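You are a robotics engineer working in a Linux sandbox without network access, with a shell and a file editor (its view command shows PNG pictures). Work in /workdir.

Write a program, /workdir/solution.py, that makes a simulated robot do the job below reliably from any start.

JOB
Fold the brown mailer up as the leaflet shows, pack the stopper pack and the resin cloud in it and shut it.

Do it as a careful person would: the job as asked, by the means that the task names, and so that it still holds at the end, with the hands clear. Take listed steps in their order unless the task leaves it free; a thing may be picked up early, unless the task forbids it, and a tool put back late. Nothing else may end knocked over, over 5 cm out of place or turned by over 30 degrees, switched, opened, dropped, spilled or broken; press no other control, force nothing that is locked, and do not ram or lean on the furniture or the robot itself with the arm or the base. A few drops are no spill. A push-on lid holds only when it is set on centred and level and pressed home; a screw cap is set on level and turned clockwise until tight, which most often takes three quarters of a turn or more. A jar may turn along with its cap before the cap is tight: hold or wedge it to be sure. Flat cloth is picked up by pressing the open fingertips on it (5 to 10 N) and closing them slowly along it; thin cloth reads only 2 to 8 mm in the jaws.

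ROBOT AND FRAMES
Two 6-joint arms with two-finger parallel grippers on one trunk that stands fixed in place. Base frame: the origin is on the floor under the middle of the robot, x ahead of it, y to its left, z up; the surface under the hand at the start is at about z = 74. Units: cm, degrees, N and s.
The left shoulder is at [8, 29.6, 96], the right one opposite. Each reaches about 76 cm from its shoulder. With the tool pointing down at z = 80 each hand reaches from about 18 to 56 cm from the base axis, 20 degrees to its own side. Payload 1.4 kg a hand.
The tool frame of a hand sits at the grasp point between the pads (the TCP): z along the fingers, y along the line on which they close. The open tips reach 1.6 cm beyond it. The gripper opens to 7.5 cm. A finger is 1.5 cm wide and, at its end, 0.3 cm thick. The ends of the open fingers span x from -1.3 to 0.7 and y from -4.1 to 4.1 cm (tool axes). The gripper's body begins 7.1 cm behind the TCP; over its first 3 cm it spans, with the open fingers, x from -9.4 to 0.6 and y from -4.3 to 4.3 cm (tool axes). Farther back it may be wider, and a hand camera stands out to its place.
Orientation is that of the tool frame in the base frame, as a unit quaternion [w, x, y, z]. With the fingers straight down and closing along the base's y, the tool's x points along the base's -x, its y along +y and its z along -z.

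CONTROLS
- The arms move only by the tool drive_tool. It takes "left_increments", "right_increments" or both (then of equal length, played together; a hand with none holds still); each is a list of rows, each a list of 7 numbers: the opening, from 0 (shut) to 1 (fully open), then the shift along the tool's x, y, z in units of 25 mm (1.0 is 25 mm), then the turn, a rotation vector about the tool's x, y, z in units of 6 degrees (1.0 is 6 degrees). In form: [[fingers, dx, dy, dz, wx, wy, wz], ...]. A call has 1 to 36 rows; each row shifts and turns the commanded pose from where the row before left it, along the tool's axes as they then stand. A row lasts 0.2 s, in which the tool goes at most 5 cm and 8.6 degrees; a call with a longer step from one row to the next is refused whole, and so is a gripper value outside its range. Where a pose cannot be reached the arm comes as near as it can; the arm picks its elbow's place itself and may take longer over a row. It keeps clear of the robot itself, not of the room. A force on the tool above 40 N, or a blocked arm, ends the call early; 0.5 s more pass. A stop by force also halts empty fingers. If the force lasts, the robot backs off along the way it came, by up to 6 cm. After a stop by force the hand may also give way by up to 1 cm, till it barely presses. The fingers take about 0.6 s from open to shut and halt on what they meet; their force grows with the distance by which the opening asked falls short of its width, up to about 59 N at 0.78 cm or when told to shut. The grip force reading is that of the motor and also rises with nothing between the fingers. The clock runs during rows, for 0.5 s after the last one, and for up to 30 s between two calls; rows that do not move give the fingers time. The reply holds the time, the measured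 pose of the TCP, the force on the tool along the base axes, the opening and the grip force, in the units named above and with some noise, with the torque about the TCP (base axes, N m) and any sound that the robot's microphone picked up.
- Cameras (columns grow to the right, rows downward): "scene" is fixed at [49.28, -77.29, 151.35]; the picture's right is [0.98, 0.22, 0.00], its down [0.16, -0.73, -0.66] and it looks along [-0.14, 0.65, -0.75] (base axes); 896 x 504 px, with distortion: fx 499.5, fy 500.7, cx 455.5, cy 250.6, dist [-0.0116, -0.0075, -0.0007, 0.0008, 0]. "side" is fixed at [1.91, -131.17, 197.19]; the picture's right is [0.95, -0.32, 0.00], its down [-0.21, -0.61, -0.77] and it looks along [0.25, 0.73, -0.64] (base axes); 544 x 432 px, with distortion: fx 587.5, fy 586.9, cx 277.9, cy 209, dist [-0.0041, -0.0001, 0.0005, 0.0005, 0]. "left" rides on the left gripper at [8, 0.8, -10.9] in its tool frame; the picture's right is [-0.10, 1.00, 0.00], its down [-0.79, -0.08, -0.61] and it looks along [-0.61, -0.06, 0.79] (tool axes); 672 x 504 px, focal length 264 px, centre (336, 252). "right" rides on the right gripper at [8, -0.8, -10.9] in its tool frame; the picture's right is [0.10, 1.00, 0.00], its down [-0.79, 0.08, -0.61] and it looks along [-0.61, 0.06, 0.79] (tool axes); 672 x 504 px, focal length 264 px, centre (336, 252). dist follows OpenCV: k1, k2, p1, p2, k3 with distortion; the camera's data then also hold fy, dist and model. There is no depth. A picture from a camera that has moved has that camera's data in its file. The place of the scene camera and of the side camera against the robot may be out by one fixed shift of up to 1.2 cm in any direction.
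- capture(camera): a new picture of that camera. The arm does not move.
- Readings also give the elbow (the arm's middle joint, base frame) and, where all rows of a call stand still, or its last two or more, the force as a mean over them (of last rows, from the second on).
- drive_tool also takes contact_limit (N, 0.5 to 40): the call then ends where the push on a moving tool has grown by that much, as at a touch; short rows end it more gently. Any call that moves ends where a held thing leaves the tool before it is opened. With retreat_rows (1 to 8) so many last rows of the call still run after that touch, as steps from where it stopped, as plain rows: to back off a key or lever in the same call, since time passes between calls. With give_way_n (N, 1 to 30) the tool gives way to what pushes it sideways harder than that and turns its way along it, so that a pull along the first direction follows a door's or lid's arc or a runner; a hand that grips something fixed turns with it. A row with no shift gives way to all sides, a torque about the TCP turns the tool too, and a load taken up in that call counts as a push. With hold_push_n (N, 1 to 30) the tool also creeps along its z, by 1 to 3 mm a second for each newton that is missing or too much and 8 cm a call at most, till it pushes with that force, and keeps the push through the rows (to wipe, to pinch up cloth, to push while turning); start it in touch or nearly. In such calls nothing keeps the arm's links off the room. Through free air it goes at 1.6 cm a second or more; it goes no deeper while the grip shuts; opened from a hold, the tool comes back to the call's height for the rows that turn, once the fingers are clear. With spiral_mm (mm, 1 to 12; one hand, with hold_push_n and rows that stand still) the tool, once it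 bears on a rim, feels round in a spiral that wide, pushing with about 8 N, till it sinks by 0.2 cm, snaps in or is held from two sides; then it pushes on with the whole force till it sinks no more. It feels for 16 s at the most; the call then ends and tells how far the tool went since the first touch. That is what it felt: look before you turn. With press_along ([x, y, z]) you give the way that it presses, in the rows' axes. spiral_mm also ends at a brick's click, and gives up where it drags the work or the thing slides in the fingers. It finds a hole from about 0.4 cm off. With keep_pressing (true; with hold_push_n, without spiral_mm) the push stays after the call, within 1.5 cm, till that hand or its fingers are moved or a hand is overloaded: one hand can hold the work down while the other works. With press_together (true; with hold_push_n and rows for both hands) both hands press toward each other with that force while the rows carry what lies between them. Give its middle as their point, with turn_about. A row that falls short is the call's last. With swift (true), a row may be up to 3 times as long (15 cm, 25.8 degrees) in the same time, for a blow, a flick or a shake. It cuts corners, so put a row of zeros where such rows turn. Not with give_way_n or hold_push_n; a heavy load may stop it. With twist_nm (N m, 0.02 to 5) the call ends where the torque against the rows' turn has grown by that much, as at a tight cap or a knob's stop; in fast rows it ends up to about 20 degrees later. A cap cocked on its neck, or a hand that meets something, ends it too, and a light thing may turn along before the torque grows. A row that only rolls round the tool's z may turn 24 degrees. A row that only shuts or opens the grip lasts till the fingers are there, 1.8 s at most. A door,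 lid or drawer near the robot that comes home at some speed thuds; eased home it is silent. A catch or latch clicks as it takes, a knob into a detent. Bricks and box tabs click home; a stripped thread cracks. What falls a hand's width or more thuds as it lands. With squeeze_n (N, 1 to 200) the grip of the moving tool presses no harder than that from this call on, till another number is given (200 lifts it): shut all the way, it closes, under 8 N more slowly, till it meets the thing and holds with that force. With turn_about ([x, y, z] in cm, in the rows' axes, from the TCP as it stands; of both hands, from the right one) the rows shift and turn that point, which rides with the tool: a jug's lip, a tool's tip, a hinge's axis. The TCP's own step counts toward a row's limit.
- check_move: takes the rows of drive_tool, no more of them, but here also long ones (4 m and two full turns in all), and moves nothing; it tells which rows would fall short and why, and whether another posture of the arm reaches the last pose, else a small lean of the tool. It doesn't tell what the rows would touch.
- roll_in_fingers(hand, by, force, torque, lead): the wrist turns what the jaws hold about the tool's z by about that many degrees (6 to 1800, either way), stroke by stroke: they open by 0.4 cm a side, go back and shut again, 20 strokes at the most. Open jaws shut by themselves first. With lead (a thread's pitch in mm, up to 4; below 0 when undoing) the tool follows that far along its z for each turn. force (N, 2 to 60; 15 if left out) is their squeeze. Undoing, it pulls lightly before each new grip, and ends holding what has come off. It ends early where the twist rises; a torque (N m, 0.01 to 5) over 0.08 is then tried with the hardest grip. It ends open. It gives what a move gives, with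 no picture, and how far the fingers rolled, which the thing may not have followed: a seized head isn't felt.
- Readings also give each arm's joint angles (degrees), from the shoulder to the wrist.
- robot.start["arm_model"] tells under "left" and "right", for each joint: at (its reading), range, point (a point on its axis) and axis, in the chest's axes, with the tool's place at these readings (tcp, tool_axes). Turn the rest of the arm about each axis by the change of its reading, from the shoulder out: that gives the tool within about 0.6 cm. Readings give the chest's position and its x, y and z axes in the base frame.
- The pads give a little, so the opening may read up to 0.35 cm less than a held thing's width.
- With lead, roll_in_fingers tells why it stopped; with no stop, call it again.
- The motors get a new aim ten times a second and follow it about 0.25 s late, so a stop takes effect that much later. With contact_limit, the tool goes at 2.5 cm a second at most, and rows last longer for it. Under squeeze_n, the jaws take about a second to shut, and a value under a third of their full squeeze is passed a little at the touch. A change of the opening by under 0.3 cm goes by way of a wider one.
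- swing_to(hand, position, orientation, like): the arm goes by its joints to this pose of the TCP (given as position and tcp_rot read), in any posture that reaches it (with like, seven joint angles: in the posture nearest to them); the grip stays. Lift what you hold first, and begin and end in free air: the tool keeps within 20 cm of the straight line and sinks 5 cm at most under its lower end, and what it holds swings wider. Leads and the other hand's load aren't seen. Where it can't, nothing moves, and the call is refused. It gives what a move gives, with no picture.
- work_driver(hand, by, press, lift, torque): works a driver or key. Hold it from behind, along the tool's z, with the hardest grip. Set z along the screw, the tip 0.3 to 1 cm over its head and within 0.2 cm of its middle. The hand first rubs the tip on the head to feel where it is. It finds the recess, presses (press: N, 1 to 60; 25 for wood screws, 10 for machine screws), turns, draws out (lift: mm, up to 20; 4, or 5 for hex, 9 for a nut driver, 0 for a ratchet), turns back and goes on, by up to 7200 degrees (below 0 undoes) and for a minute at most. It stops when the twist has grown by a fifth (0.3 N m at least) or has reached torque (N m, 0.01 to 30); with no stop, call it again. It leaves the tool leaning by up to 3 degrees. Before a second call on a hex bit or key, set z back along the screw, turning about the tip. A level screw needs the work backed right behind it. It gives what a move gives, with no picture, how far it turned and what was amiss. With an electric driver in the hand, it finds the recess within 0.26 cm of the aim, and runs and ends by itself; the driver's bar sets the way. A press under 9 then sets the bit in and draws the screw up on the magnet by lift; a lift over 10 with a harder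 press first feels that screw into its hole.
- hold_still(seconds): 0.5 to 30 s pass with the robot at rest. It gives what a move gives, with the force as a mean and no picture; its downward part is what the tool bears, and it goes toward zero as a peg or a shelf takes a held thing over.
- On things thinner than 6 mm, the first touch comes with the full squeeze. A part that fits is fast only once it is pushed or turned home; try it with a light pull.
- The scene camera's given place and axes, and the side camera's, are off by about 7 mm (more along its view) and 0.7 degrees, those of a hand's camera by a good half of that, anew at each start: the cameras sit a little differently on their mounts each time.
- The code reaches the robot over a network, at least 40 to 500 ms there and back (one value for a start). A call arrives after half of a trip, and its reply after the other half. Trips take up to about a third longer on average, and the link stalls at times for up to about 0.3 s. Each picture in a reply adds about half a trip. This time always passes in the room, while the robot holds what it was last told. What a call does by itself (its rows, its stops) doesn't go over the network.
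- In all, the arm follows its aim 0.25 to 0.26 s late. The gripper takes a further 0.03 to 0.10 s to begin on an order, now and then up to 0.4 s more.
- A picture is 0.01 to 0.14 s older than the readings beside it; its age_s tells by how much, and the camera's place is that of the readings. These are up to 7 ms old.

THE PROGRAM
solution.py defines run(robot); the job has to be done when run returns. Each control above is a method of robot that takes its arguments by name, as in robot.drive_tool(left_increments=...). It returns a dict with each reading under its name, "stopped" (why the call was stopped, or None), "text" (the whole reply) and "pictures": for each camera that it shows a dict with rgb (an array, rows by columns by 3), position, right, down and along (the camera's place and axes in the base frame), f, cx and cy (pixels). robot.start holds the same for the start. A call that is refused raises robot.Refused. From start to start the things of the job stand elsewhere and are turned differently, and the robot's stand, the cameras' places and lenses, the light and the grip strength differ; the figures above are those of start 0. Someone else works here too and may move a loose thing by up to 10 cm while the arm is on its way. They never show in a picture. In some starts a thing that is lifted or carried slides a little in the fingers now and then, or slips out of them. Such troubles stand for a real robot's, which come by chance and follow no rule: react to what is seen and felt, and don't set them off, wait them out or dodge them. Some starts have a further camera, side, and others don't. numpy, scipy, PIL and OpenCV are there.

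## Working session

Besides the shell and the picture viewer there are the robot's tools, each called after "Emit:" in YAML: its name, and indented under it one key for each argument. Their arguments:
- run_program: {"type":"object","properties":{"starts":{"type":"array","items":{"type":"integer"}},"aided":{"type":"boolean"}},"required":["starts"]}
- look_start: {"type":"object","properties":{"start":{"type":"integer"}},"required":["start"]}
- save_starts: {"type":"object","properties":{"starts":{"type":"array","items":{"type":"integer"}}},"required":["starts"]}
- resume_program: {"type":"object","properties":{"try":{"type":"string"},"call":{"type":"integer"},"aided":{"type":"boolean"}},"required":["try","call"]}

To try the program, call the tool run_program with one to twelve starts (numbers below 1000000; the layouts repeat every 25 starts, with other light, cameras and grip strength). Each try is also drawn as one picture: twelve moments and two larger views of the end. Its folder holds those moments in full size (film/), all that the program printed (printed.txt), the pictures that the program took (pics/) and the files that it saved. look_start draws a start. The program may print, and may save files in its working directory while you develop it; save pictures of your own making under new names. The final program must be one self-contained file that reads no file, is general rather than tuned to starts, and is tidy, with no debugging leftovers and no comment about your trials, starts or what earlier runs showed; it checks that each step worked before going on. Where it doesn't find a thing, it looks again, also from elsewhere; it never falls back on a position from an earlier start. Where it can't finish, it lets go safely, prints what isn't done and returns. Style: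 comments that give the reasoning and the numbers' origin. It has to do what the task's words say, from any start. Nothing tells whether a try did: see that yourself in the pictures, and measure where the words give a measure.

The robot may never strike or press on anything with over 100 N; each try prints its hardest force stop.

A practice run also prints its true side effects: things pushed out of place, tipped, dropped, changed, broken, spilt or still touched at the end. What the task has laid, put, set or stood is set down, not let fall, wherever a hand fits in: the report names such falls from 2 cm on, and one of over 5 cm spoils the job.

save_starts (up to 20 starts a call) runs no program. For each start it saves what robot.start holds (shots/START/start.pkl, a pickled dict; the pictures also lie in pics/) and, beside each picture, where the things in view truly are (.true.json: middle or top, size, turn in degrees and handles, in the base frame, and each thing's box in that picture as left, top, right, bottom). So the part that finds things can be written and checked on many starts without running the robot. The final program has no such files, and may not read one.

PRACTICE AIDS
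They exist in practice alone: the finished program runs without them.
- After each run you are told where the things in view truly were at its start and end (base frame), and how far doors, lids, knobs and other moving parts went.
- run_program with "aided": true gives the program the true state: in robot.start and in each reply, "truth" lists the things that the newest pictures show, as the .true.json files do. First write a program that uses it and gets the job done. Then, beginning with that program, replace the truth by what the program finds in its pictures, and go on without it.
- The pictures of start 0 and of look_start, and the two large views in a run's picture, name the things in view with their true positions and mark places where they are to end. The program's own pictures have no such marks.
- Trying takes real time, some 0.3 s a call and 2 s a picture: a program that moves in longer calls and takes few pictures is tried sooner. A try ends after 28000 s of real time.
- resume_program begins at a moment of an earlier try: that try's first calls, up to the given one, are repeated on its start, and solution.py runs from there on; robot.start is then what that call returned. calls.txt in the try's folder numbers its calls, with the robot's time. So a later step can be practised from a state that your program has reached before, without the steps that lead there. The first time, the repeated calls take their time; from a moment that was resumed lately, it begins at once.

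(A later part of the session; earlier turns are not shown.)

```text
truly, at the start (base frame, cm): brown mailer middle [51.5, 6.7, 74.2], turned 37.0 degrees; stopper pack middle [39.2, -24.1, 75.0], turned 158.0 degrees; brown mailer inside top [51.3, 7.0, 74.3], turned 37.0 degrees; resin cloud middle [63.6, 37.9, 74.9], turned -139.0 degrees; brown mailer left lid wing middle [33.6, 13.8, 74.2], turned to -0.0 degrees (shut 90.0, open 0.0); brown mailer tuck flap middle [36.9, 26.0, 74.1], turned to 0.0 degrees (shut 90.0, open 0.0); brown mailer lid middle [41.6, 19.8, 74.2], turned to -0.0 degrees (shut 90.0, open 0.0); brown mailer left back ear middle [38.0, 6.7, 74.2], turned to -0.0 degrees (shut 90.0, open 0.0); brown mailer back wall middle [46.5, 13.3, 74.2], turned to -0.0 degrees (shut 90.0, open 0.0); brown mailer right lid wing middle [49.6, 25.8, 74.2], turned to -0.0 degrees (shut 90.0, open 0.0); brown mailer left inner wall middle [36.5, -4.7, 74.2], turned to -0.0 degrees (shut 90.0, open 0.0); brown mailer left wall top middle [39.2, -2.6, 74.2], turned to -0.0 degrees (shut 90.0, open 0.0); brown mailer right back ear middle [55.2, 19.7, 74.2], turned to -0.0 degrees (shut 90.0, open 0.0); brown mailer left outer wall middle [42.0, -0.5, 74.2], turned to 0.0 degrees (shut 90.0, open 0.0); brown mailer left front ear middle [47.9, -6.3, 74.2], turned to -0.0 degrees (shut 90.0, open 0.0); brown mailer right outer wall middle [61.1, 13.9, 74.2], turned to 0.0 degrees (shut 90.0, open 0.0)
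truly, at the end (base frame, cm): brown mailer middle [46.4, 1.9, 74.1], turned -67.0 degrees; stopper pack middle [48.5, -0.9, 75.3], turned -157.0 degrees; brown mailer inside top [46.8, 2.0, 74.3], turned -67.0 degrees; resin cloud middle [45.6, 5.3, 75.2], turned -153.0 degrees; brown mailer left wall top middle [43.1, 9.7, 80.5], turned to 79.9 degrees (shut 90.0, open 0.0); brown mailer left front ear middle [40.4, 8.5, 77.2], turned to 89.5 degrees (shut 90.0, open 0.0); brown mailer left outer wall middle [43.0, 10.0, 77.3], turned to 89.6 degrees (shut 90.0, open 0.0); brown mailer left inner wall middle [43.2, 9.3, 77.5], turned to 99.4 degrees (shut 90.0, open 0.0); brown mailer left lid wing middle [43.5, 9.0, 77.9], turned to 89.4 degrees (shut 90.0, open 0.0); brown mailer left back ear middle [45.7, 10.8, 77.1], turned to 89.5 degrees (shut 90.0, open 0.0); brown mailer right front ear middle [47.1, -7.1, 77.2], turned to 89.5 degrees (shut 90.0, open 0.0); brown mailer right wall top middle [49.8, -6.0, 80.5], turned to 80.2 degrees (shut 90.0, open 0.0); brown mailer front wall middle [41.6, -0.2, 77.3], turned to 88.9 degrees (shut 90.0, open 0.0); brown mailer tuck flap middle [41.9, -0.1, 77.2], turned to 88.2 degrees (shut 90.0, open 0.0); brown mailer right outer wall middle [49.9, -6.3, 77.3], turned to 89.6 degrees (shut 90.0, open 0.0); brown mailer right inner wall middle [49.6, -5.6, 77.5], turned to 99.0 degrees (shut 90.0, open 0.0)
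truly, parts that move: brown mailer left lid wing turns from 90 (shut) to 0 (open) degrees: -0 at the start, -24.7 to 172 on the way, 89.4 at the end; brown mailer tuck flap turns from 90 (shut) to 0 (open) degrees: 0 at the start, 0 to 121.6 on the way, 88.2 at the end; brown mailer lid turns from 90 (shut) to 0 (open) degrees: -0 at the start, -1.4 to 91.5 on the way, 91.4 at the end; brown mailer left back ear turns from 90 (shut) to 0 (open) degrees: -0 at the start, -16.7 to 156.6 on the way, 89.5 at the end; brown mailer back wall turns from 90 (shut) to 0 (open) degrees: -0 at the start, -0.3 to 138.4 on the way, 91.2 at the end; brown mailer right lid wing turns from 90 (shut) to 0 (open) degrees: -0 at the start, -0.6 to 172 on the way, 89.7 at the end; brown mailer left inner wall turns from 90 (shut) to 0 (open) degrees: -0 at the start, -0.1 to 109 on the way, 99.4 at the end; brown mailer left wall top turns from 90 (shut) to 0 (open) degrees: -0 at the start, -0 to 92.3 on the way, 79.9 at the end
The mailer is folded, packed and shut.

start 1010: the program ran to its end; ended at 980 s after 381 calls; force stops 0; side effects: none; picture: runs/092_start1010/film.png
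truly, at the start (base frame, cm): brown mailer middle [48.6, -1.1, 74.1], turned -63.0 degrees; stopper pack middle [50.2, -27.7, 75.0], turned -59.0 degrees; brown mailer inside top [48.9, -0.9, 74.3], turned -63.0 degrees; resin cloud middle [40.6, 32.6, 74.9], turned -148.0 degrees; brown mailer left inner wall middle [39.9, 15.6, 74.1], turned to -0.0 degrees (shut 90.0, open 0.0); brown mailer left wall top middle [41.5, 12.6, 74.1], turned to -0.0 degrees (shut 90.0, open 0.0); brown mailer left outer wall middle [43.1, 9.5, 74.1], turned to -0.0 degrees (shut 90.0, open 0.0); brown mailer left front ear middle [36.4, 4.7, 74.1], turned to -0.0 degrees (shut 90.0, open 0.0); brown mailer left back ear middle [50.9, 12.2, 74.1], turned to 0.0 degrees (shut 90.0, open 0.0); brown mailer front wall middle [41.2, -4.9, 74.1], turned to 0.0 degrees (shut 90.0, open 0.0); brown mailer left lid wing middle [58.6, 15.3, 74.1], turned to 0.0 degrees (shut 90.0, open 0.0); brown mailer right front ear middle [46.2, -14.4, 74.1], turned to -0.0 degrees (shut 90.0, open 0.0); brown mailer back wall middle [55.9, 2.7, 74.1], turned to -0.0 degrees (shut 90.0, open 0.0); brown mailer lid middle [63.2, 6.4, 74.1], turned to -0.0 degrees (shut 90.0, open 0.0); brown mailer right outer wall middle [54.1, -11.8, 74.1], turned to -0.0 degrees (shut 90.0, open 0.0); brown mailer right wall top middle [55.7, -14.9, 74.1], turned to -0.0 degrees (shut 90.0, open 0.0)
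truly, at the end (base frame, cm): brown mailer middle [44.5, -1.6, 74.1], turned -73.0 degrees; stopper pack middle [46.2, -4.6, 75.3], turned 14.0 degrees; brown mailer inside top [44.9, -1.5, 74.3], turned -73.0 degrees; resin cloud middle [44.0, 1.6, 75.2], turned -160.0 degrees; brown mailer right front ear middle [44.2, -10.6, 77.2], turned to 89.5 degrees (shut 90.0, open 0.0); brown mailer right wall top middle [47.0, -9.7, 80.5], turned to 80.6 degrees (shut 90.0, open 0.0); brown mailer left wall top middle [42.1, 6.6, 80.5], turned to 80.4 degrees (shut 90.0, open 0.0); brown mailer left front ear middle [39.3, 5.7, 77.2], turned to 89.5 degrees (shut 90.0, open 0.0); brown mailer left outer wall middle [42.0, 6.9, 77.3], turned to 89.6 degrees (shut 90.0, open 0.0); brown mailer right outer wall middle [47.1, -10.1, 77.3], turned to 89.6 degrees (shut 90.0, open 0.0); brown mailer right inner wall middle [46.9, -9.4, 77.5], turned to 98.7 degrees (shut 90.0, open 0.0); brown mailer front wall middle [39.5, -3.1, 77.3], turned to 89.1 degrees (shut 90.0, open 0.0); brown mailer right lid wing middle [46.9, -8.9, 77.9], turned to 90.4 degrees (shut 90.0, open 0.0); brown mailer left inner wall middle [42.2, 6.2, 77.5], turned to 98.8 degrees (shut 90.0, open 0.0); brown mailer tuck flap middle [39.8, -3.0, 77.2], turned to 88.2 degrees (shut 90.0, open 0.0); brown mailer left lid wing middle [42.4, 5.8, 77.9], turned to 90.0 degrees (shut 90.0, open 0.0)
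truly, parts that move: brown mailer left inner wall turns from 90 (shut) to 0 (open) degrees: -0 at the start, -0 to 110.8 on the way, 98.8 at the end; brown mailer left wall top turns from 90 (shut) to 0 (open) degrees: -0 at the start, -0 to 98.2 on the way, 80.4 at the end; brown mailer left outer wall turns from 90 (shut) to 0 (open) degrees: -0 at the start, -0 to 90.5 on the way, 89.6 at the end; brown mailer left front ear turns from 90 (shut) to 0 (open) degrees: -0 at the start, -14.3 to 160.3 on the way, 89.5 at the end; brown mailer left back ear turns from 90 (shut) to 0 (open) degrees: 0 at the start, -17.4 to 161.1 on the way, 89.5 at the end; brown mailer front wall turns from 90 (shut) to 0 (open) degrees: 0 at the start, 0 to 143.3 on the way, 89.1 at the end; brown mailer left lid wing turns from 90 (shut) to 0 (open) degrees: 0 at the start, -21 to 172 on the way, 90 at the end; brown mailer right front ear turns from 90 (shut) to 0 (open) degrees: -0 at the start, -14.3 to 158.6 on the way, 89.5 at the end
The mailer is folded, packed and shut.

start 1011: the program ran to its end; ended at 929 s after 358 calls; force stops 0; side effects: none; picture: runs/092_start1011/film.png
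truly, at the start (base frame, cm): brown mailer middle [37.0, 1.4, 74.1], turned -61.0 degrees; stopper pack middle [40.5, -29.9, 75.0], turned 90.0 degrees; brown mailer inside top [37.3, 1.6, 74.3], turned -61.0 degrees; resin cloud middle [39.6, 31.8, 74.9], turned -162.0 degrees; brown mailer left back ear middle [38.8, 14.8, 74.1], turned to 0.0 degrees (shut 90.0, open 0.0); brown mailer left wall top middle [29.4, 14.9, 74.1], turned to -0.0 degrees (shut 90.0, open 0.0); brown mailer left inner wall middle [27.7, 17.8, 74.1], turned to -0.0 degrees (shut 90.0, open 0.0); brown mailer left outer wall middle [31.1, 11.8, 74.1], turned to -0.0 degrees (shut 90.0, open 0.0); brown mailer left lid wing middle [46.4, 18.2, 74.1], turned to 0.0 degrees (shut 90.0, open 0.0); brown mailer right front ear middle [35.2, -12.0, 74.1], turned to -0.0 degrees (shut 90.0, open 0.0); brown mailer left front ear middle [24.6, 6.7, 74.1], turned to -0.0 degrees (shut 90.0, open 0.0); brown mailer back wall middle [44.2, 5.5, 74.1], turned to -0.0 degrees (shut 90.0, open 0.0); brown mailer front wall middle [29.8, -2.7, 74.1], turned to 0.0 degrees (shut 90.0, open 0.0); brown mailer right outer wall middle [42.9, -9.1, 74.1], turned to -0.0 degrees (shut 90.0, open 0.0); brown mailer lid middle [51.3, 9.5, 74.1], turned to -0.0 degrees (shut 90.0, open 0.0); brown mailer right wall top middle [44.6, -12.1, 74.1], turned to -0.0 degrees (shut 90.0, open 0.0)
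truly, at the end (base frame, cm): brown mailer middle [41.9, 0.6, 74.1], turned -106.0 degrees; stopper pack middle [41.7, -3.1, 75.3], turned -17.0 degrees; brown mailer inside top [42.3, 0.4, 74.3], turned -106.0 degrees; resin cloud middle [43.5, 3.5, 75.2], turned 167.0 degrees; brown mailer right wall top middle [39.6, -7.7, 80.5], turned to 80.1 degrees (shut 90.0, open 0.0); brown mailer right front ear middle [36.8, -6.9, 77.2], turned to 89.5 degrees (shut 90.0, open 0.0); brown mailer right outer wall middle [39.5, -8.0, 77.3], turned to 89.6 degrees (shut 90.0, open 0.0); brown mailer left front ear middle [41.4, 9.5, 77.2], turned to 89.5 degrees (shut 90.0, open 0.0); brown mailer right inner wall middle [39.7, -7.3, 77.5], turned to 99.2 degrees (shut 90.0, open 0.0); brown mailer right lid wing middle [40.0, -6.9, 77.9], turned to 90.6 degrees (shut 90.0, open 0.0); brown mailer left wall top middle [44.2, 8.8, 80.5], turned to 80.0 degrees (shut 90.0, open 0.0); round mirror middle [42.5, -43.0, 74.7], turned -90.0 degrees; brown mailer right back ear middle [42.3, -8.4, 77.1], turned to 89.5 degrees (shut 90.0, open 0.0); brown mailer left outer wall middle [44.3, 9.1, 77.3], turned to 89.6 degrees (shut 90.0, open 0.0); brown mailer left inner wall middle [44.1, 8.4, 77.5], turned to 99.2 degrees (shut 90.0, open 0.0); brown mailer left lid wing middle [44.1, 7.9, 77.9], turned to 91.7 degrees (shut 90.0, open 0.0)
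truly, parts that move: brown mailer left back ear turns from 90 (shut) to 0 (open) degrees: 0 at the start, -18.3 to 157.5 on the way, 89.4 at the end; brown mailer left wall top turns from 90 (shut) to 0 (open) degrees: -0 at the start, -0 to 94.9 on the way, 80 at the end; brown mailer left inner wall turns from 90 (shut) to 0 (open) degrees: -0 at the start, -0 to 111 on the way, 99.2 at the end; brown mailer left outer wall turns from 90 (shut) to 0 (open) degrees: -0 at the start, -0.1 to 90.4 on the way, 89.6 at the end; brown mailer left lid wing turns from 90 (shut) to 0 (open) degrees: 0 at the start, -24.4 to 172 on the way, 91.7 at the end; brown mailer right front ear turns from 90 (shut) to 0 (open) degrees: -0 at the start, -10.3 to 162.4 on the way, 89.5 at the end; brown mailer left front ear turns from 90 (shut) to 0 (open) degrees: -0 at the start, -10.3 to 161.7 on the way, 89.5 at the end; brown mailer back wall turns from 90 (shut) to 0 (open) degrees: -0 at the start, -0.1 to 139.5 on the way, 91.2 at the end
The mailer is folded, packed and shut.

start 1012: the program ran to its end; ended at 915 s after 299 calls; force stops 0; side effects: none; picture: runs/092_start1012/film.png
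truly, at the start (base frame, cm): brown mailer middle [43.4, 8.9, 74.2], turned -106.0 degrees; stopper pack middle [51.1, -15.8, 75.0], turned 36.0 degrees; brown mailer inside top [43.8, 8.8, 74.3], turned -106.0 degrees; resin cloud middle [41.8, 35.0, 74.9], turned 140.0 degrees; brown mailer right inner wall middle [38.1, -9.2, 74.2], turned to -0.0 degrees (shut 90.0, open 0.0); brown mailer right wall top middle [39.0, -6.0, 74.2], turned to -0.0 degrees (shut 90.0, open 0.0); brown mailer right outer wall middle [40.0, -2.6, 74.2], turned to 0.0 degrees (shut 90.0, open 0.0); brown mailer right front ear middle [32.5, 0.9, 74.2], turned to -0.0 degrees (shut 90.0, open 0.0); brown mailer right back ear middle [48.2, -3.7, 74.2], turned to -0.0 degrees (shut 90.0, open 0.0); brown mailer front wall middle [35.4, 11.2, 74.2], turned to -0.0 degrees (shut 90.0, open 0.0); brown mailer left front ear middle [38.6, 21.5, 74.2], turned to -0.0 degrees (shut 90.0, open 0.0); brown mailer right lid wing middle [56.3, -5.3, 74.2], turned to -0.0 degrees (shut 90.0, open 0.0); brown mailer back wall middle [51.4, 6.6, 74.2], turned to -0.0 degrees (shut 90.0, open 0.0); brown mailer left outer wall middle [46.7, 20.4, 74.2], turned to 0.0 degrees (shut 90.0, open 0.0); brown mailer left wall top middle [47.7, 23.8, 74.2], turned to -0.0 degrees (shut 90.0, open 0.0); brown mailer left inner wall middle [48.7, 27.0, 74.2], turned to -0.0 degrees (shut 90.0, open 0.0)
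truly, at the end (base frame, cm): brown mailer middle [47.6, 4.2, 74.1], turned -89.0 degrees; stopper pack middle [60.9, -26.7, 75.0], turned 2.0 degrees; brown mailer inside top [48.0, 4.2, 74.3], turned -89.0 degrees; resin cloud middle [42.9, 42.0, 74.9], turned -163.0 degrees; brown mailer left front ear middle [41.8, 14.8, 77.1], turned to -0.9 degrees (shut 90.0, open 0.0); brown mailer left inner wall middle [47.1, 23.1, 74.2], turned to 0.2 degrees (shut 90.0, open 0.0); brown mailer left wall top middle [47.2, 19.7, 74.2], turned to -0.2 degrees (shut 90.0, open 0.0); brown mailer right inner wall middle [48.1, -14.7, 74.2], turned to 0.6 degrees (shut 90.0, open 0.0); brown mailer left outer wall middle [47.3, 16.2, 74.2], turned to 0.2 degrees (shut 90.0, open 0.0); long gold ray middle [40.9, -50.7, 74.6], turned 93.0 degrees; brown mailer right front ear middle [44.6, -4.5, 77.4], turned to 86.5 degrees (shut 90.0, open 0.0); brown mailer right wall top middle [48.0, -11.3, 74.2], turned to 0.5 degrees (shut 90.0, open 0.0); brown mailer front wall middle [42.1, 4.1, 77.2], turned to 83.5 degrees (shut 90.0, open 0.0); round mirror middle [52.5, -38.0, 74.7], turned -90.0 degrees; brown mailer right outer wall middle [47.9, -7.8, 74.2], turned to 0.0 degrees (shut 90.0, open 0.0); long gold ray middle [46.1, -50.7, 74.6], turned 88.0 degrees
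truly, parts that move: brown mailer right inner wall turns from 90 (shut) to 0 (open) degrees: -0 at the start, -0 to 1 on the way, 0.6 at the end; brown mailer right wall top turns from 90 (shut) to 0 (open) degrees: -0 at the start, -0.1 to 2.3 on the way, 0.5 at the end; brown mailer right outer wall turns from 90 (shut) to 0 (open) degrees: 0 at the start, -0.7 to 2.6 on the way, 0 at the end; brown mailer right front ear turns from 90 (shut) to 0 (open) degrees: -0 at the start, -6.9 to 149.7 on the way, 86.5 at the end; brown mailer right back ear turns from 90 (shut) to 0 (open) degrees: -0 at the start, -4.9 to 128.6 on the way, 73.5 at the end; brown mailer front wall turns from 90 (shut) to 0 (open) degrees: -0 at the start, -0 to 139.8 on the way, 83.5 at the end; brown mailer left front ear turns from 90 (shut) to 0 (open) degrees: -0 at the start, -6.9 to 0.1 on the way, -0.9 at the end; brown mailer right lid wing turns from 90 (shut) to 0 (open) degrees: -0 at the start, -0 to 1.3 on the way, 0.7 at the end
Trouble with the left ears: the crease 'back_earL' does not stay folded. Beginning it anew.
Trouble with the left ears: the crease 'back_earL' does not stay folded. Beginning it anew.
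Gave up at the left ears: the crease 'back_earL' does not stay folded. Not done: the left ears, the left side wall, the right side wall, packing the items, the lid's wings, the tuck flap and the lid, taking the hands away.
```

```bash
cd /workdir && ls runs/092_start1012/pics/*.png | tail -26 | xargs -n1 basename | tr '\n' ' '; p=($(ls runs/092_start1012/pics/*.png)); n=${#p[@]}; ./mont v/b.jpg 3 560 ${p[n-17]} ${p[n-15]} ${p[n-14]} ${p[n-13]} ${p[n-6]} ${p[n-1]}
```

```text
195_right.png 202_right.png 209_right.png 216_right.png 223_right.png 228_right.png 233_left.png 240_left.png 247_left.png 253_left.png 254_scene.png 255_left.png 256_right.png 262_left.png 269_right.png 274_left.png 281_left.png 287_left.png 294_left.png 300_left.png 307_right.png 312_left.png 318_left.png 325_left.png 331_left.png 338_left.png 
```

View /workdir/v/b.jpg

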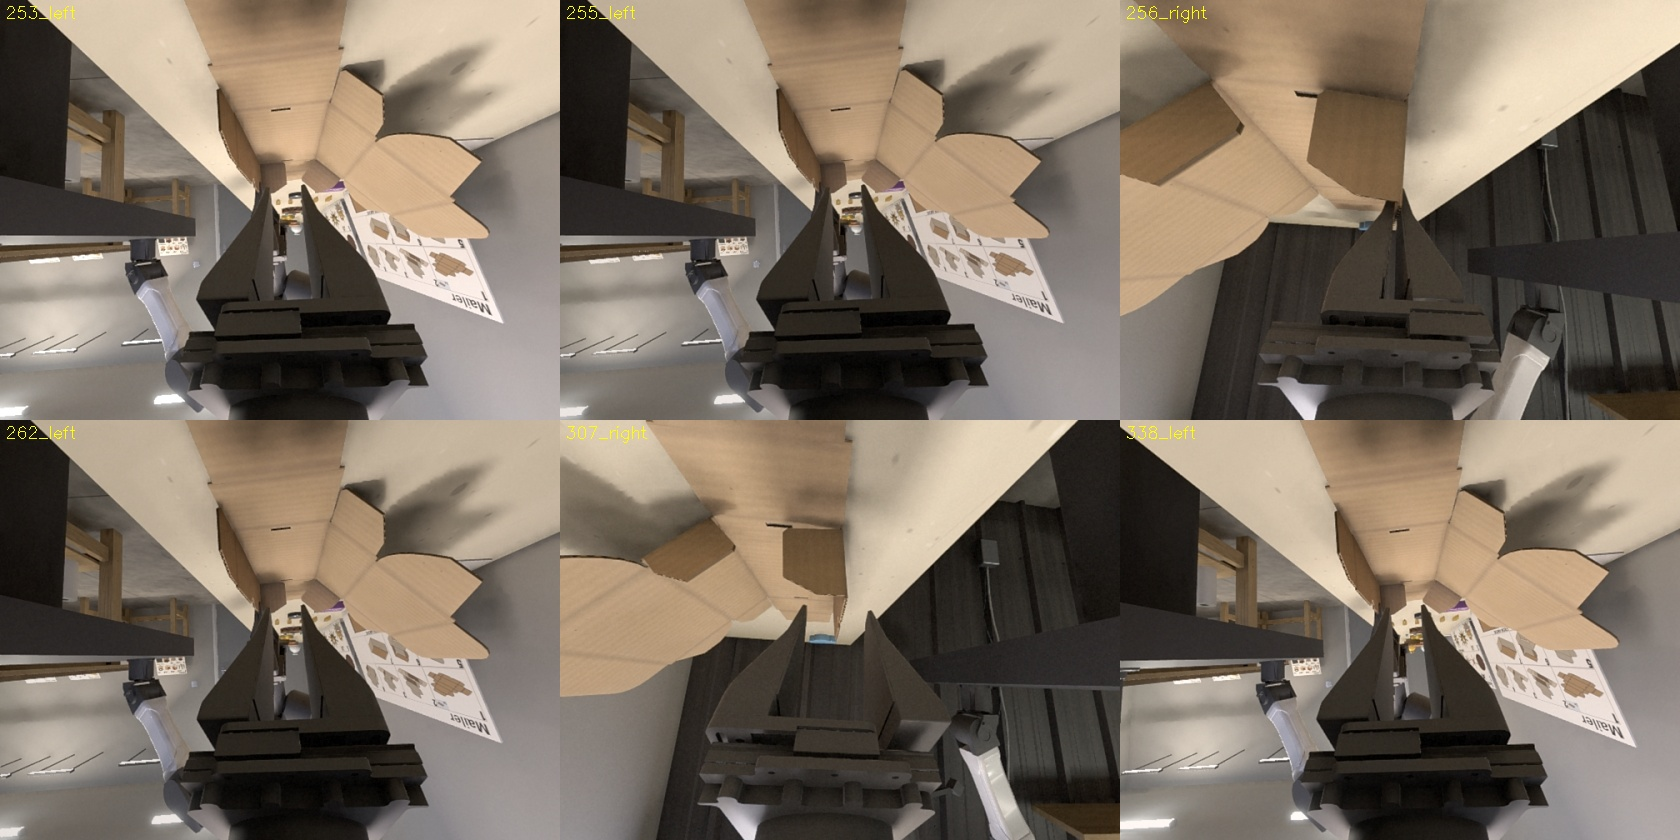

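```bash
cd /workdir && ls runs/092_start1012/pics/*.png | tail -34 | head -14 | xargs -n1 basename | tr '\n' ' '; p=($(ls runs/092_start1012/pics/*.png)); n=${#p[@]}; ./mont v/b.jpg 4 440 ${p[@]:n-29:8}
```

```text
131_left.png 148_left.png 151_left.png 162_left.png 166_right.png 172_left.png 187_left.png 189_left.png 195_right.png 202_right.png 209_right.png 216_right.png 223_right.png 228_right.png 
```

View /workdir/v/b.jpg

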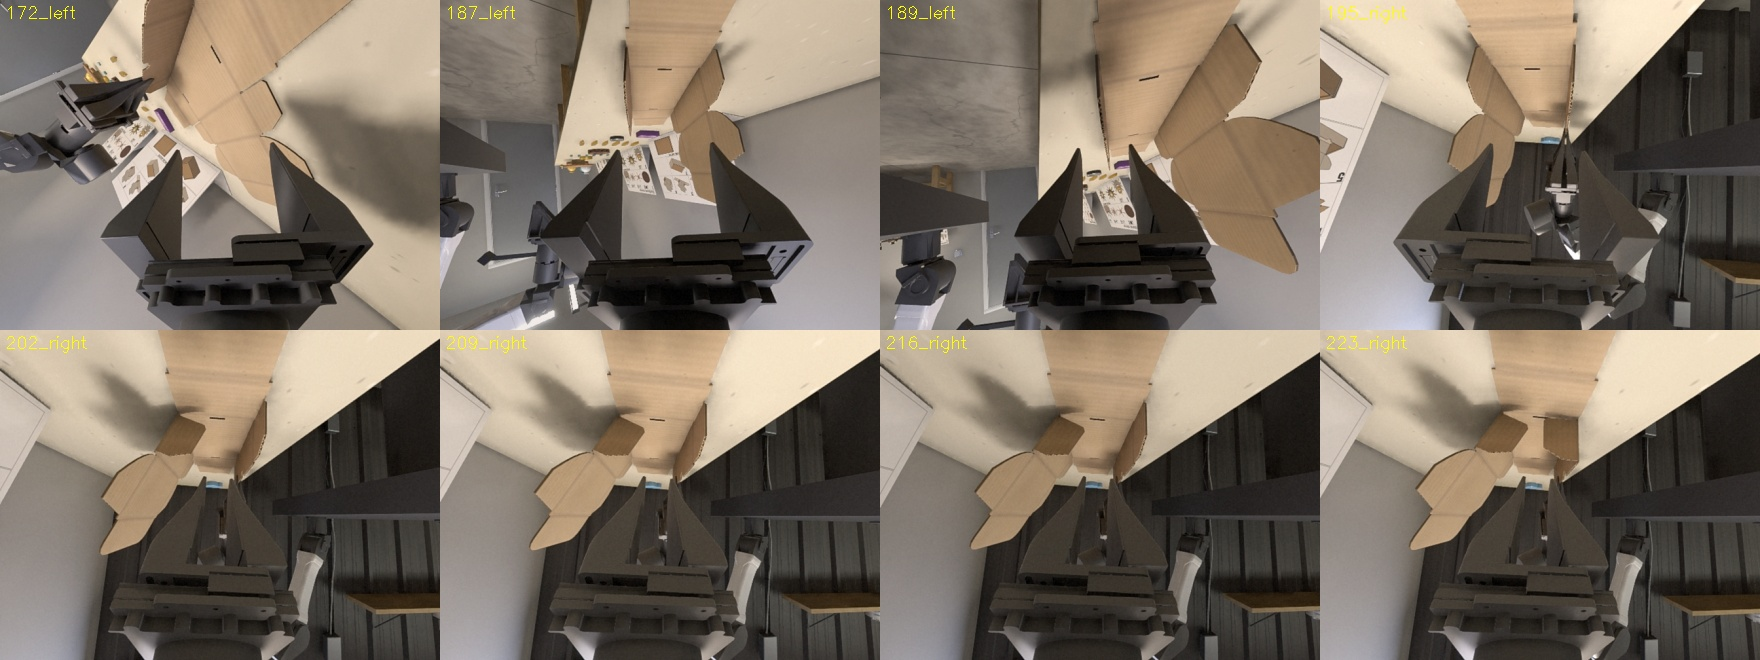

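```bash
cd /workdir && cp -r src src_v10 && cat exp/e1.py && sed -n 60,135p exp/dbg.py && ./mk exp/e1.py
```

```text
def run(robot):
    main(robot)
    pickle.dump((d,(b.table and b.table.__dict__,b.items,[{k:(v.__name__ if callable(v) else v) for k,v in o.__dict__.items() if k not in('bench','rig','est')} for o in (G.folder,G.packer)]),G.n,G.T),open(f'ck_{name}.pkl','wb')); log('CHECKPOINT',name,'call',G.n,'clock',b.rig.reply['clock'])
def restore(b,blob):
    d,(t,b.items,o),G.n,T=pickle.loads(blob); G.folder.__dict__.update(o[0]); G.folder.grip_at=globals().get(G.folder.grip_at); G.packer.__dict__.update(o[1]); b.est.__dict__.update(d.pop('est')); b.rig.__dict__.update(d); G.T={**T,**G.T}
    b.table=Table.__new__(Table); b.table.__dict__.update(t)
def trace_survey(b,pics):
    tb=b.table; im=np.dstack([np.clip(tb.to_any*12+60,0,255)*(tb.to_any>0)]*3).astype(np.uint8); im[tb.to_tall<0]=(90,0,0); im[abs(tb.depth(tb.cells))<.6]=(0,0,255)
    im[tb.index(np.vstack([apply(b.est.box(),surface_points({})),b.item_points()]))]=(0,120,0); cv2.imwrite('map.png',im[::-1,::-1])
    log('SURVEY edge',tb.azimuth,tb.edge,[len(s) for s in b.rig.shifts.values()],*[v.round(2) for v in b.rig.tints.values()]); trace_state(b,{})
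    for n,T in b.items.items(): trace_item(n,(T,0))
def trace_item(n,f):
    t=G.T.get(n)
    if f is None: return log(G.n,'item',n,'none',t and t['centre'])
    log(G.n,'item',n,f[0][:2,3].round(1),round(f[1],2),*(('err',f[0][:2,3]-t['centre'][:2],round((yaw_of(f[0])-t['yaw']+90)%180-90)) if t else ()))
def trace_state(b,creases):
    if G.sync and set(creases)-G.seen:
        seen=set(G.seen); b.rig.picture('scene'); G.seen|=seen
    A=b.est.angles(); B=b.est.box(); s=f"{G.n} STATE {B[0,3]:.1f} {B[1,3]:.1f} {yaw_of(B):.0f}"
    if 'brown mailer' in G.T:
        D=inv(true_box())@B; s+=f" err {D[0,3]:.1f} {D[1,3]:.1f} {yaw_of(D):.0f}"+(f" tilt {G.T['brown mailer'].get('tilt')}" if G.T['brown mailer'].get('tilt') else '')
    for n in CREASES:
        t=G.T.get(n,{}).get('now')
        if n in creases or (n in G.seen and t is not None and abs(t-A[n])>6): s+=f" {n}:{A[n]:.0f}~{b.est.spread(n)[0]:.0f}"+(f"({t:.0f}{'' if n in G.seen else '?'})" if t is not None else '')
    log(s,'m',G.match)
    for n in G.seen&set(CREASES) if G.sync else ():
        if abs(G.T[n]['now']-A[n])>3: b.est.assume(n,G.T[n]['now'],2)
def sync(j,s=2):
    for n in CREASES:
        if n in G.T and 'now' in G.T[n]: j.est.assume(n,G.T[n]['now'],s)
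def need(n,lo,hi=999):
    if not lo<=G.T[n]['now']<=hi and not (G.dry and not hasattr(G,'O')): log('NEED',n); raise SystemExit
def trace_stop(f,h,s):
    rig=f.rig; B=rig.est.box(); k=SIDE[h]; a=apply(inv(B)@rig.where(h),s.point*(1,k,1))*(k,1,1)
    log('   .',G.n,h[0],s.p.round(1),'off',(a-s.p).round(1),'F',np.round(rig.force(h)@B[:3,:3]*(k,1,1)).astype(int),'g',round(rig.opening(h),1))
    if G.pics: rig.picture(h if G.pics is True else G.pics); tell()
G.pics=False
NAMES_='survey clear front back earsR earsL sideL sideR pack wings lid end'.split()
def main(robot,last='end',pics=(),again=1):
    j=Job(Spy(robot)); b=j.bench; G.rig,G.folder,G.packer=b.rig,j.folder,j.packer; names=NAMES_; S=[(n,f) for n,(_,f) in zip(names,j.steps())]; i=0
    if BLOBS: AFTER,BLOB=BLOBS[min(BLOBS,key=lambda t:abs(t-robot.start['clock']))]; restore(b,BLOB); i=names.index(AFTER)+1
    for n,f in S[i:names.index(last)+1]:
        G.pics=n in pics
        for k in range(again+1):
            try: f(); break
            except Failed as e: log('FAILED',n,e); b.rig.picture('scene'); tell(); j.withdraw()
        else: return b
        checkpoint(b,n)
    b.rig.picture('scene'); tell('END'); return b
def split(n=2):
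    old=Folder.go
    def go(s,h,stops,*a,**k):
        for i in range(0,len(stops),n): old(s,h,stops[i:i+n],*a,**k)
    Folder.go=go
def telling():
    global trace_stop
    old=trace_stop
    def trace_stop(f,h,s): old(f,h,s); tell()
```

Emit:
run_program:
  starts: [1012,1016,1024,1008]
  aided: true

```text
start 1012: the program ran to its end; ended at 1043 s after 390 calls; force stops 0; side effects: none; picture: runs/093_start1012/film.png
truly, at the start (base frame, cm): brown mailer middle [43.4, 8.9, 74.2], turned -106.0 degrees; stopper pack middle [51.1, -15.8, 75.0], turned 36.0 degrees; brown mailer inside top [43.8, 8.8, 74.3], turned -106.0 degrees; resin cloud middle [41.8, 35.0, 74.9], turned 140.0 degrees; brown mailer right inner wall middle [38.1, -9.2, 74.2], turned to -0.0 degrees (shut 90.0, open 0.0); brown mailer right wall top middle [39.0, -6.0, 74.2], turned to -0.0 degrees (shut 90.0, open 0.0); brown mailer right outer wall middle [40.0, -2.6, 74.2], turned to 0.0 degrees (shut 90.0, open 0.0); brown mailer right front ear middle [32.5, 0.9, 74.2], turned to -0.0 degrees (shut 90.0, open 0.0); brown mailer right back ear middle [48.2, -3.7, 74.2], turned to -0.0 degrees (shut 90.0, open 0.0); brown mailer front wall middle [35.4, 11.2, 74.2], turned to -0.0 degrees (shut 90.0, open 0.0); brown mailer left front ear middle [38.6, 21.5, 74.2], turned to -0.0 degrees (shut 90.0, open 0.0); brown mailer right lid wing middle [56.3, -5.3, 74.2], turned to -0.0 degrees (shut 90.0, open 0.0); brown mailer back wall middle [51.4, 6.6, 74.2], turned to -0.0 degrees (shut 90.0, open 0.0); brown mailer left outer wall middle [46.7, 20.4, 74.2], turned to 0.0 degrees (shut 90.0, open 0.0); brown mailer left wall top middle [47.7, 23.8, 74.2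], turned to -0.0 degrees (shut 90.0, open 0.0); brown mailer left inner wall middle [48.7, 27.0, 74.2], turned to -0.0 degrees (shut 90.0, open 0.0)
truly, at the end (base frame, cm): brown mailer middle [47.8, 1.1, 74.1], turned -67.0 degrees; stopper pack middle [49.6, -1.9, 75.3], turned 20.0 degrees; brown mailer left wall top middle [44.5, 9.0, 80.5], turned to 81.0 degrees (shut 90.0, open 0.0); brown mailer left front ear middle [41.7, 7.8, 77.2], turned to 89.5 degrees (shut 90.0, open 0.0); brown mailer left outer wall middle [44.3, 9.3, 77.3], turned to 89.6 degrees (shut 90.0, open 0.0); brown mailer left inner wall middle [44.6, 8.6, 77.5], turned to 98.3 degrees (shut 90.0, open 0.0); brown mailer left lid wing middle [44.9, 8.2, 77.9], turned to 90.8 degrees (shut 90.0, open 0.0); brown mailer left back ear middle [47.1, 10.1, 77.1], turned to 89.5 degrees (shut 90.0, open 0.0); long gold ray middle [40.9, -50.7, 74.6], turned 93.0 degrees; brown mailer right front ear middle [48.3, -7.9, 77.2], turned to 89.5 degrees (shut 90.0, open 0.0); round mirror middle [52.5, -38.0, 74.7], turned -90.0 degrees; brown mailer right wall top middle [51.1, -6.7, 80.5], turned to 80.2 degrees (shut 90.0, open 0.0); brown mailer front wall middle [42.9, -0.9, 77.3], turned to 88.4 degrees (shut 90.0, open 0.0); brown mailer tuck flap middle [43.2, -0.8, 77.2], turned to 88.1 degrees (shut 90.0, open 0.0); long gold ray middle [46.1, -50.7, 74.6], turned 88.0 degrees; brown mailer right outer wall middle [51.2, -7.0, 77.3], turned to 89.6 degrees (shut 90.0, open 0.0)
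truly, parts that move: brown mailer right inner wall turns from 90 (shut) to 0 (open) degrees: -0 at the start, -0 to 109.6 on the way, 99.1 at the end; brown mailer right wall top turns from 90 (shut) to 0 (open) degrees: -0 at the start, -0.1 to 99.3 on the way, 80.2 at the end; brown mailer right outer wall turns from 90 (shut) to 0 (open) degrees: 0 at the start, -1.3 to 90.4 on the way, 89.6 at the end; brown mailer right front ear turns from 90 (shut) to 0 (open) degrees: -0 at the start, -10.1 to 158.1 on the way, 89.5 at the end; brown mailer right back ear turns from 90 (shut) to 0 (open) degrees: -0 at the start, -5.4 to 154.8 on the way, 89.4 at the end; brown mailer front wall turns from 90 (shut) to 0 (open) degrees: -0 at the start, -0 to 141.3 on the way, 88.4 at the end; brown mailer left front ear turns from 90 (shut) to 0 (open) degrees: -0 at the start, -10.1 to 161.4 on the way, 89.5 at the end; brown mailer right lid wing turns from 90 (shut) to 0 (open) degrees: -0 at the start, -0 to 172 on the way, 89.9 at the end

start 1016: the program ran to its end; ended at 943 s after 356 calls; force stops 0; side effects: none; picture: runs/093_start1016/film.png
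truly, at the start (base frame, cm): brown mailer middle [45.2, 15.1, 74.1], turned -121.0 degrees; stopper pack middle [41.5, -23.1, 75.0], turned 38.0 degrees; brown mailer inside top [45.5, 14.9, 74.3], turned -121.0 degrees; resin cloud middle [60.4, 48.5, 74.9], turned 44.0 degrees; brown mailer right inner wall middle [35.4, -1.1, 74.1], turned to -0.0 degrees (shut 90.0, open 0.0); brown mailer right wall top middle [37.2, 1.8, 74.1], turned to -0.0 degrees (shut 90.0, open 0.0); brown mailer right outer wall middle [39.0, 4.8, 74.1], turned to -0.0 degrees (shut 90.0, open 0.0); brown mailer right front ear middle [32.6, 10.1, 74.1], turned to -0.0 degrees (shut 90.0, open 0.0); brown mailer right back ear middle [46.6, 1.7, 74.1], turned to 0.0 degrees (shut 90.0, open 0.0); brown mailer right lid wing middle [54.1, -1.9, 74.1], turned to 0.0 degrees (shut 90.0, open 0.0); brown mailer front wall middle [38.1, 19.4, 74.1], turned to 0.0 degrees (shut 90.0, open 0.0); brown mailer back wall middle [52.3, 10.8, 74.1], turned to -0.0 degrees (shut 90.0, open 0.0); brown mailer left front ear middle [43.7, 28.5, 74.1], turned to -0.0 degrees (shut 90.0, open 0.0); brown mailer lid middle [59.3, 6.6, 74.1], turned to -0.0 degrees (shut 90.0, open 0.0); round mirror middle [52.5, -33.0, 74.7], turned -90.0 degrees
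truly, at the end (base frame, cm): brown mailer middle [46.4, 1.7, 74.1], turned -105.0 degrees; stopper pack middle [46.0, -1.3, 75.3], turned -18.0 degrees; brown mailer inside top [46.8, 1.6, 74.3], turned -105.0 degrees; resin cloud middle [47.6, 5.0, 75.2], turned -14.0 degrees; long gold ray middle [40.9, -45.7, 74.6], turned 93.0 degrees; brown mailer right wall top middle [44.1, -6.6, 80.5], turned to 80.2 degrees (shut 90.0, open 0.0); brown mailer left front ear middle [45.8, 10.6, 77.2], turned to 89.5 degrees (shut 90.0, open 0.0); brown mailer right front ear middle [41.3, -5.8, 77.2], turned to 89.5 degrees (shut 90.0, open 0.0); brown mailer left wall top middle [48.6, 9.9, 80.5], turned to 79.8 degrees (shut 90.0, open 0.0); brown mailer right outer wall middle [44.1, -6.9, 77.3], turned to 89.6 degrees (shut 90.0, open 0.0); brown mailer right inner wall middle [44.2, -6.2, 77.5], turned to 99.0 degrees (shut 90.0, open 0.0); brown mailer right lid wing middle [44.5, -5.8, 77.9], turned to 90.1 degrees (shut 90.0, open 0.0); brown mailer left outer wall middle [48.7, 10.2, 77.3], turned to 89.6 degrees (shut 90.0, open 0.0); brown mailer left inner wall middle [48.5, 9.5, 77.5], turned to 99.5 degrees (shut 90.0, open 0.0); brown mailer front wall middle [41.4, 3.0, 77.3], turned to 89.1 degrees (shut 90.0, open 0.0); long gold ray middle [46.1, -45.7, 74.6], turned 88.0 degrees
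truly, parts that move: brown mailer right inner wall turns from 90 (shut) to 0 (open) degrees: -0 at the start, -0 to 108.9 on the way, 99 at the end; brown mailer right wall top turns from 90 (shut) to 0 (open) degrees: -0 at the start, -0.2 to 99.5 on the way, 80.2 at the end; brown mailer right outer wall turns from 90 (shut) to 0 (open) degrees: -0 at the start, -0.7 to 90.4 on the way, 89.6 at the end; brown mailer right front ear turns from 90 (shut) to 0 (open) degrees: -0 at the start, -8.2 to 155.9 on the way, 89.5 at the end; brown mailer right back ear turns from 90 (shut) to 0 (open) degrees: 0 at the start, -4.9 to 150.2 on the way, 89.5 at the end; brown mailer right lid wing turns from 90 (shut) to 0 (open) degrees: 0 at the start, -0.7 to 172 on the way, 90.1 at the end; brown mailer front wall turns from 90 (shut) to 0 (open) degrees: 0 at the start, 0 to 140.5 on the way, 89.1 at the end; brown mailer back wall turns from 90 (shut) to 0 (open) degrees: -0 at the start, -0.5 to 138.1 on the way, 91.2 at the end

start 1024: the program ran to its end; ended at 1006 s after 371 calls; force stops 0; side effects: none; picture: runs/093_start1024/film.png
truly, at the start (base frame, cm): brown mailer middle [33.3, 36.8, 74.2], turned -135.0 degrees; stopper pack middle [47.8, 4.0, 75.0], turned -137.0 degrees; brown mailer inside top [33.6, 36.6, 74.3], turned -135.0 degrees; resin cloud middle [14.7, 56.0, 74.9], turned 50.0 degrees; brown mailer right outer wall middle [24.8, 28.4, 74.2], turned to 0.0 degrees (shut 90.0, open 0.0); brown mailer right wall top middle [22.3, 26.0, 74.2], turned to -0.0 degrees (shut 90.0, open 0.0); brown mailer right back ear middle [31.4, 23.5, 74.2], turned to -0.0 degrees (shut 90.0, open 0.0); brown mailer right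 front ear middle [19.9, 35.1, 74.2], turned to -0.0 degrees (shut 90.0, open 0.0); brown mailer right inner wall middle [19.9, 23.6, 74.2], turned to -0.0 degrees (shut 90.0, open 0.0); brown mailer back wall middle [39.1, 30.9, 74.2], turned to -0.0 degrees (shut 90.0, open 0.0); brown mailer front wall middle [27.5, 42.7, 74.2], turned to -0.0 degrees (shut 90.0, open 0.0); brown mailer right lid wing middle [37.7, 18.1, 74.2], turned to -0.0 degrees (shut 90.0, open 0.0); brown mailer lid middle [44.9, 25.1, 74.2], turned to -0.0 degrees (shut 90.0, open 0.0); brown mailer left outer wall middle [41.8, 45.3, 74.2], turned to 0.0 degrees (shut 90.0, open 0.0); brown mailer left back ear middle [46.7, 38.6, 74.2], turned to -0.0 degrees (shut 90.0, open 0.0); brown mailer left front ear middle [35.2, 50.2, 74.2], turned to -0.0 degrees (shut 90.0, open 0.0)
truly, at the end (base frame, cm): brown mailer middle [49.4, 7.0, 74.1], turned -71.0 degrees; stopper pack middle [48.6, 10.5, 75.3], turned -162.0 degrees; brown mailer inside top [49.8, 7.1, 74.3], turned -71.0 degrees; resin cloud middle [50.7, 3.9, 75.2], turned 19.0 degrees; brown mailer left wall top middle [46.6, 15.0, 80.5], turned to 80.2 degrees (shut 90.0, open 0.0); brown mailer left front ear middle [43.8, 14.0, 77.2], turned to 89.5 degrees (shut 90.0, open 0.0); brown mailer left outer wall middle [46.5, 15.3, 77.3], turned to 89.6 degrees (shut 90.0, open 0.0); brown mailer left inner wall middle [46.7, 14.6, 77.5], turned to 99.0 degrees (shut 90.0, open 0.0); brown mailer left lid wing middle [47.0, 14.2, 77.9], turned to 92.1 degrees (shut 90.0, open 0.0); brown mailer left back ear middle [49.3, 15.9, 77.1], turned to 89.5 degrees (shut 90.0, open 0.0); brown mailer front wall middle [44.5, 5.2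, 77.3], turned to 89.1 degrees (shut 90.0, open 0.0); brown mailer tuck flap middle [44.8, 5.3, 77.2], turned to 88.2 degrees (shut 90.0, open 0.0); brown mailer lid middle [49.4, 7.0, 80.2], turned to 91.4 degrees (shut 90.0, open 0.0); brown mailer back wall middle [54.2, 8.6, 77.3], turned to 91.2 degrees (shut 90.0, open 0.0); brown mailer right front ear middle [49.4, -2.0, 77.2], turned to 89.5 degrees (shut 90.0, open 0.0); brown mailer right wall top middle [52.2, -1.1, 80.5], turned to 80.0 degrees (shut 90.0, open 0.0)
truly, parts that move: brown mailer right outer wall turns from 90 (shut) to 0 (open) degrees: 0 at the start, -0.7 to 90.4 on the way, 89.6 at the end; brown mailer right wall top turns from 90 (shut) to 0 (open) degrees: -0 at the start, -0.4 to 98.5 on the way, 80 at the end; brown mailer right back ear turns from 90 (shut) to 0 (open) degrees: -0 at the start, -16.4 to 156.6 on the way, 89.5 at the end; brown mailer right front ear turns from 90 (shut) to 0 (open) degrees: -0 at the start, -9.7 to 158.1 on the way, 89.5 at the end; brown mailer right inner wall turns from 90 (shut) to 0 (open) degrees: -0 at the start, -0.1 to 108.3 on the way, 99.3 at the end; brown mailer back wall turns from 90 (shut) to 0 (open) degrees: -0 at the start, -0.2 to 140.1 on the way, 91.2 at the end; brown mailer front wall turns from 90 (shut) to 0 (open) degrees: -0 at the start, -0 to 141.2 on the way, 89.1 at the end; brown mailer right lid wing turns from 90 (shut) to 0 (open) degrees: -0 at the start, -23 to 172 on the way, 90.4 at the end

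start 1008: the program ran to its end; ended at 929 s after 352 calls; force stops 0; side effects: none; picture: runs/093_start1008/film.png
truly, at the start (base frame, cm): brown mailer middle [45.1, 5.1, 74.2], turned -112.0 degrees; stopper pack middle [35.2, -32.7, 75.0], turned 92.0 degrees; brown mailer inside top [45.5, 4.9, 74.3], turned -112.0 degrees; resin cloud middle [44.9, 32.4, 74.9], turned 169.0 degrees; brown mailer right inner wall middle [38.0, -12.4, 74.2], turned to -0.0 degrees (shut 90.0, open 0.0); brown mailer right wall top middle [39.3, -9.3, 74.2], turned to -0.0 degrees (shut 90.0, open 0.0); brown mailer right front ear middle [33.5, -1.8, 74.2], turned to -0.0 degrees (shut 90.0, open 0.0); brown mailer right outer wall middle [40.6, -6.0, 74.2], turned to 0.0 degrees (shut 90.0, open 0.0); brown mailer front wall middle [37.4, 8.2, 74.2], turned to -0.0 degrees (shut 90.0, open 0.0); brown mailer left front ear middle [41.6, 18.1, 74.2], turned to -0.0 degrees (shut 90.0, open 0.0); brown mailer right back ear middle [48.6, -8.0, 74.2], turned to -0.0 degrees (shut 90.0, open 0.0); brown mailer left outer wall middle [49.6, 16.2, 74.2], turned to 0.0 degrees (shut 90.0, open 0.0); brown mailer left wall top middle [51.0, 19.4, 74.2], turned to -0.0 degrees (shut 90.0, open 0.0); brown mailer right lid wing middle [56.5, -10.4, 74.2], turned to -0.0 degrees (shut 90.0, open 0.0); brown mailer back wall middle [52.8, 1.9, 74.2], turned to -0.0 degrees (shut 90.0, open 0.0); brown mailer left inner wall middle [52.2, 22.6, 74.2], turned to -0.0 degrees (shut 90.0, open 0.0)
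truly, at the end (base frame, cm): brown mailer middle [45.2, 0.4, 74.1], turned -110.0 degrees; stopper pack middle [44.8, -2.8, 75.3], turned 160.0 degrees; brown mailer inside top [45.6, 0.3, 74.3], turned -110.0 degrees; brown mailer right wall top middle [42.3, -7.6, 80.5], turned to 83.0 degrees (shut 90.0, open 0.0); brown mailer right front ear middle [39.6, -6.6, 77.2], turned to 89.5 degrees (shut 90.0, open 0.0); brown mailer right outer wall middle [42.2, -7.9, 77.3], turned to 89.6 degrees (shut 90.0, open 0.0); brown mailer right inner wall middle [42.5, -7.2, 77.5], turned to 96.3 degrees (shut 90.0, open 0.0); brown mailer right lid wing middle [42.8, -6.9, 77.9], turned to 90.6 degrees (shut 90.0, open 0.0); brown mailer right back ear middle [45.0, -8.6, 77.1], turned to 89.5 degrees (shut 90.0, open 0.0); brown mailer left front ear middle [45.4, 9.4, 77.2], turned to 89.5 degrees (shut 90.0, open 0.0); brown mailer left wall top middle [48.1, 8.4, 80.5], turned to 79.9 degrees (shut 90.0, open 0.0); brown mailer front wall middle [40.4, 2.2, 77.3], turned to 89.1 degrees (shut 90.0, open 0.0); brown mailer tuck flap middle [40.6, 2.1, 77.2], turned to 88.2 degrees (shut 90.0, open 0.0); brown mailer left outer wall middle [48.3, 8.7, 77.3], turned to 89.6 degrees (shut 90.0, open 0.0); brown mailer left inner wall middle [48.0, 8.1, 77.5], turned to 99.3 degrees (shut 90.0, open 0.0); brown mailer left lid wing middle [48.0, 7.6, 77.9], turned to 90.4 degrees (shut 90.0, open 0.0)
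truly, parts that move: brown mailer right inner wall turns from 90 (shut) to 0 (open) degrees: -0 at the start, -0 to 99.6 on the way, 96.3 at the end; brown mailer right wall top turns from 90 (shut) to 0 (open) degrees: -0 at the start, -0.1 to 99.2 on the way, 83 at the end; brown mailer right front ear turns from 90 (shut) to 0 (open) degrees: -0 at the start, -9.2 to 164.5 on the way, 89.5 at the end; brown mailer right outer wall turns from 90 (shut) to 0 (open) degrees: 0 at the start, -0.7 to 90.4 on the way, 89.6 at the end; brown mailer front wall turns from 90 (shut) to 0 (open) degrees: -0 at the start, -0 to 140.9 on the way, 89.1 at the end; brown mailer left front ear turns from 90 (shut) to 0 (open) degrees: -0 at the start, -9.2 to 163.4 on the way, 89.5 at the end; brown mailer right back ear turns from 90 (shut) to 0 (open) degrees: -0 at the start, -5.5 to 160.4 on the way, 89.5 at the end; brown mailer left outer wall turns from 90 (shut) to 0 (open) degrees: 0 at the start, 0 to 90.4 on the way, 89.6 at the end
```

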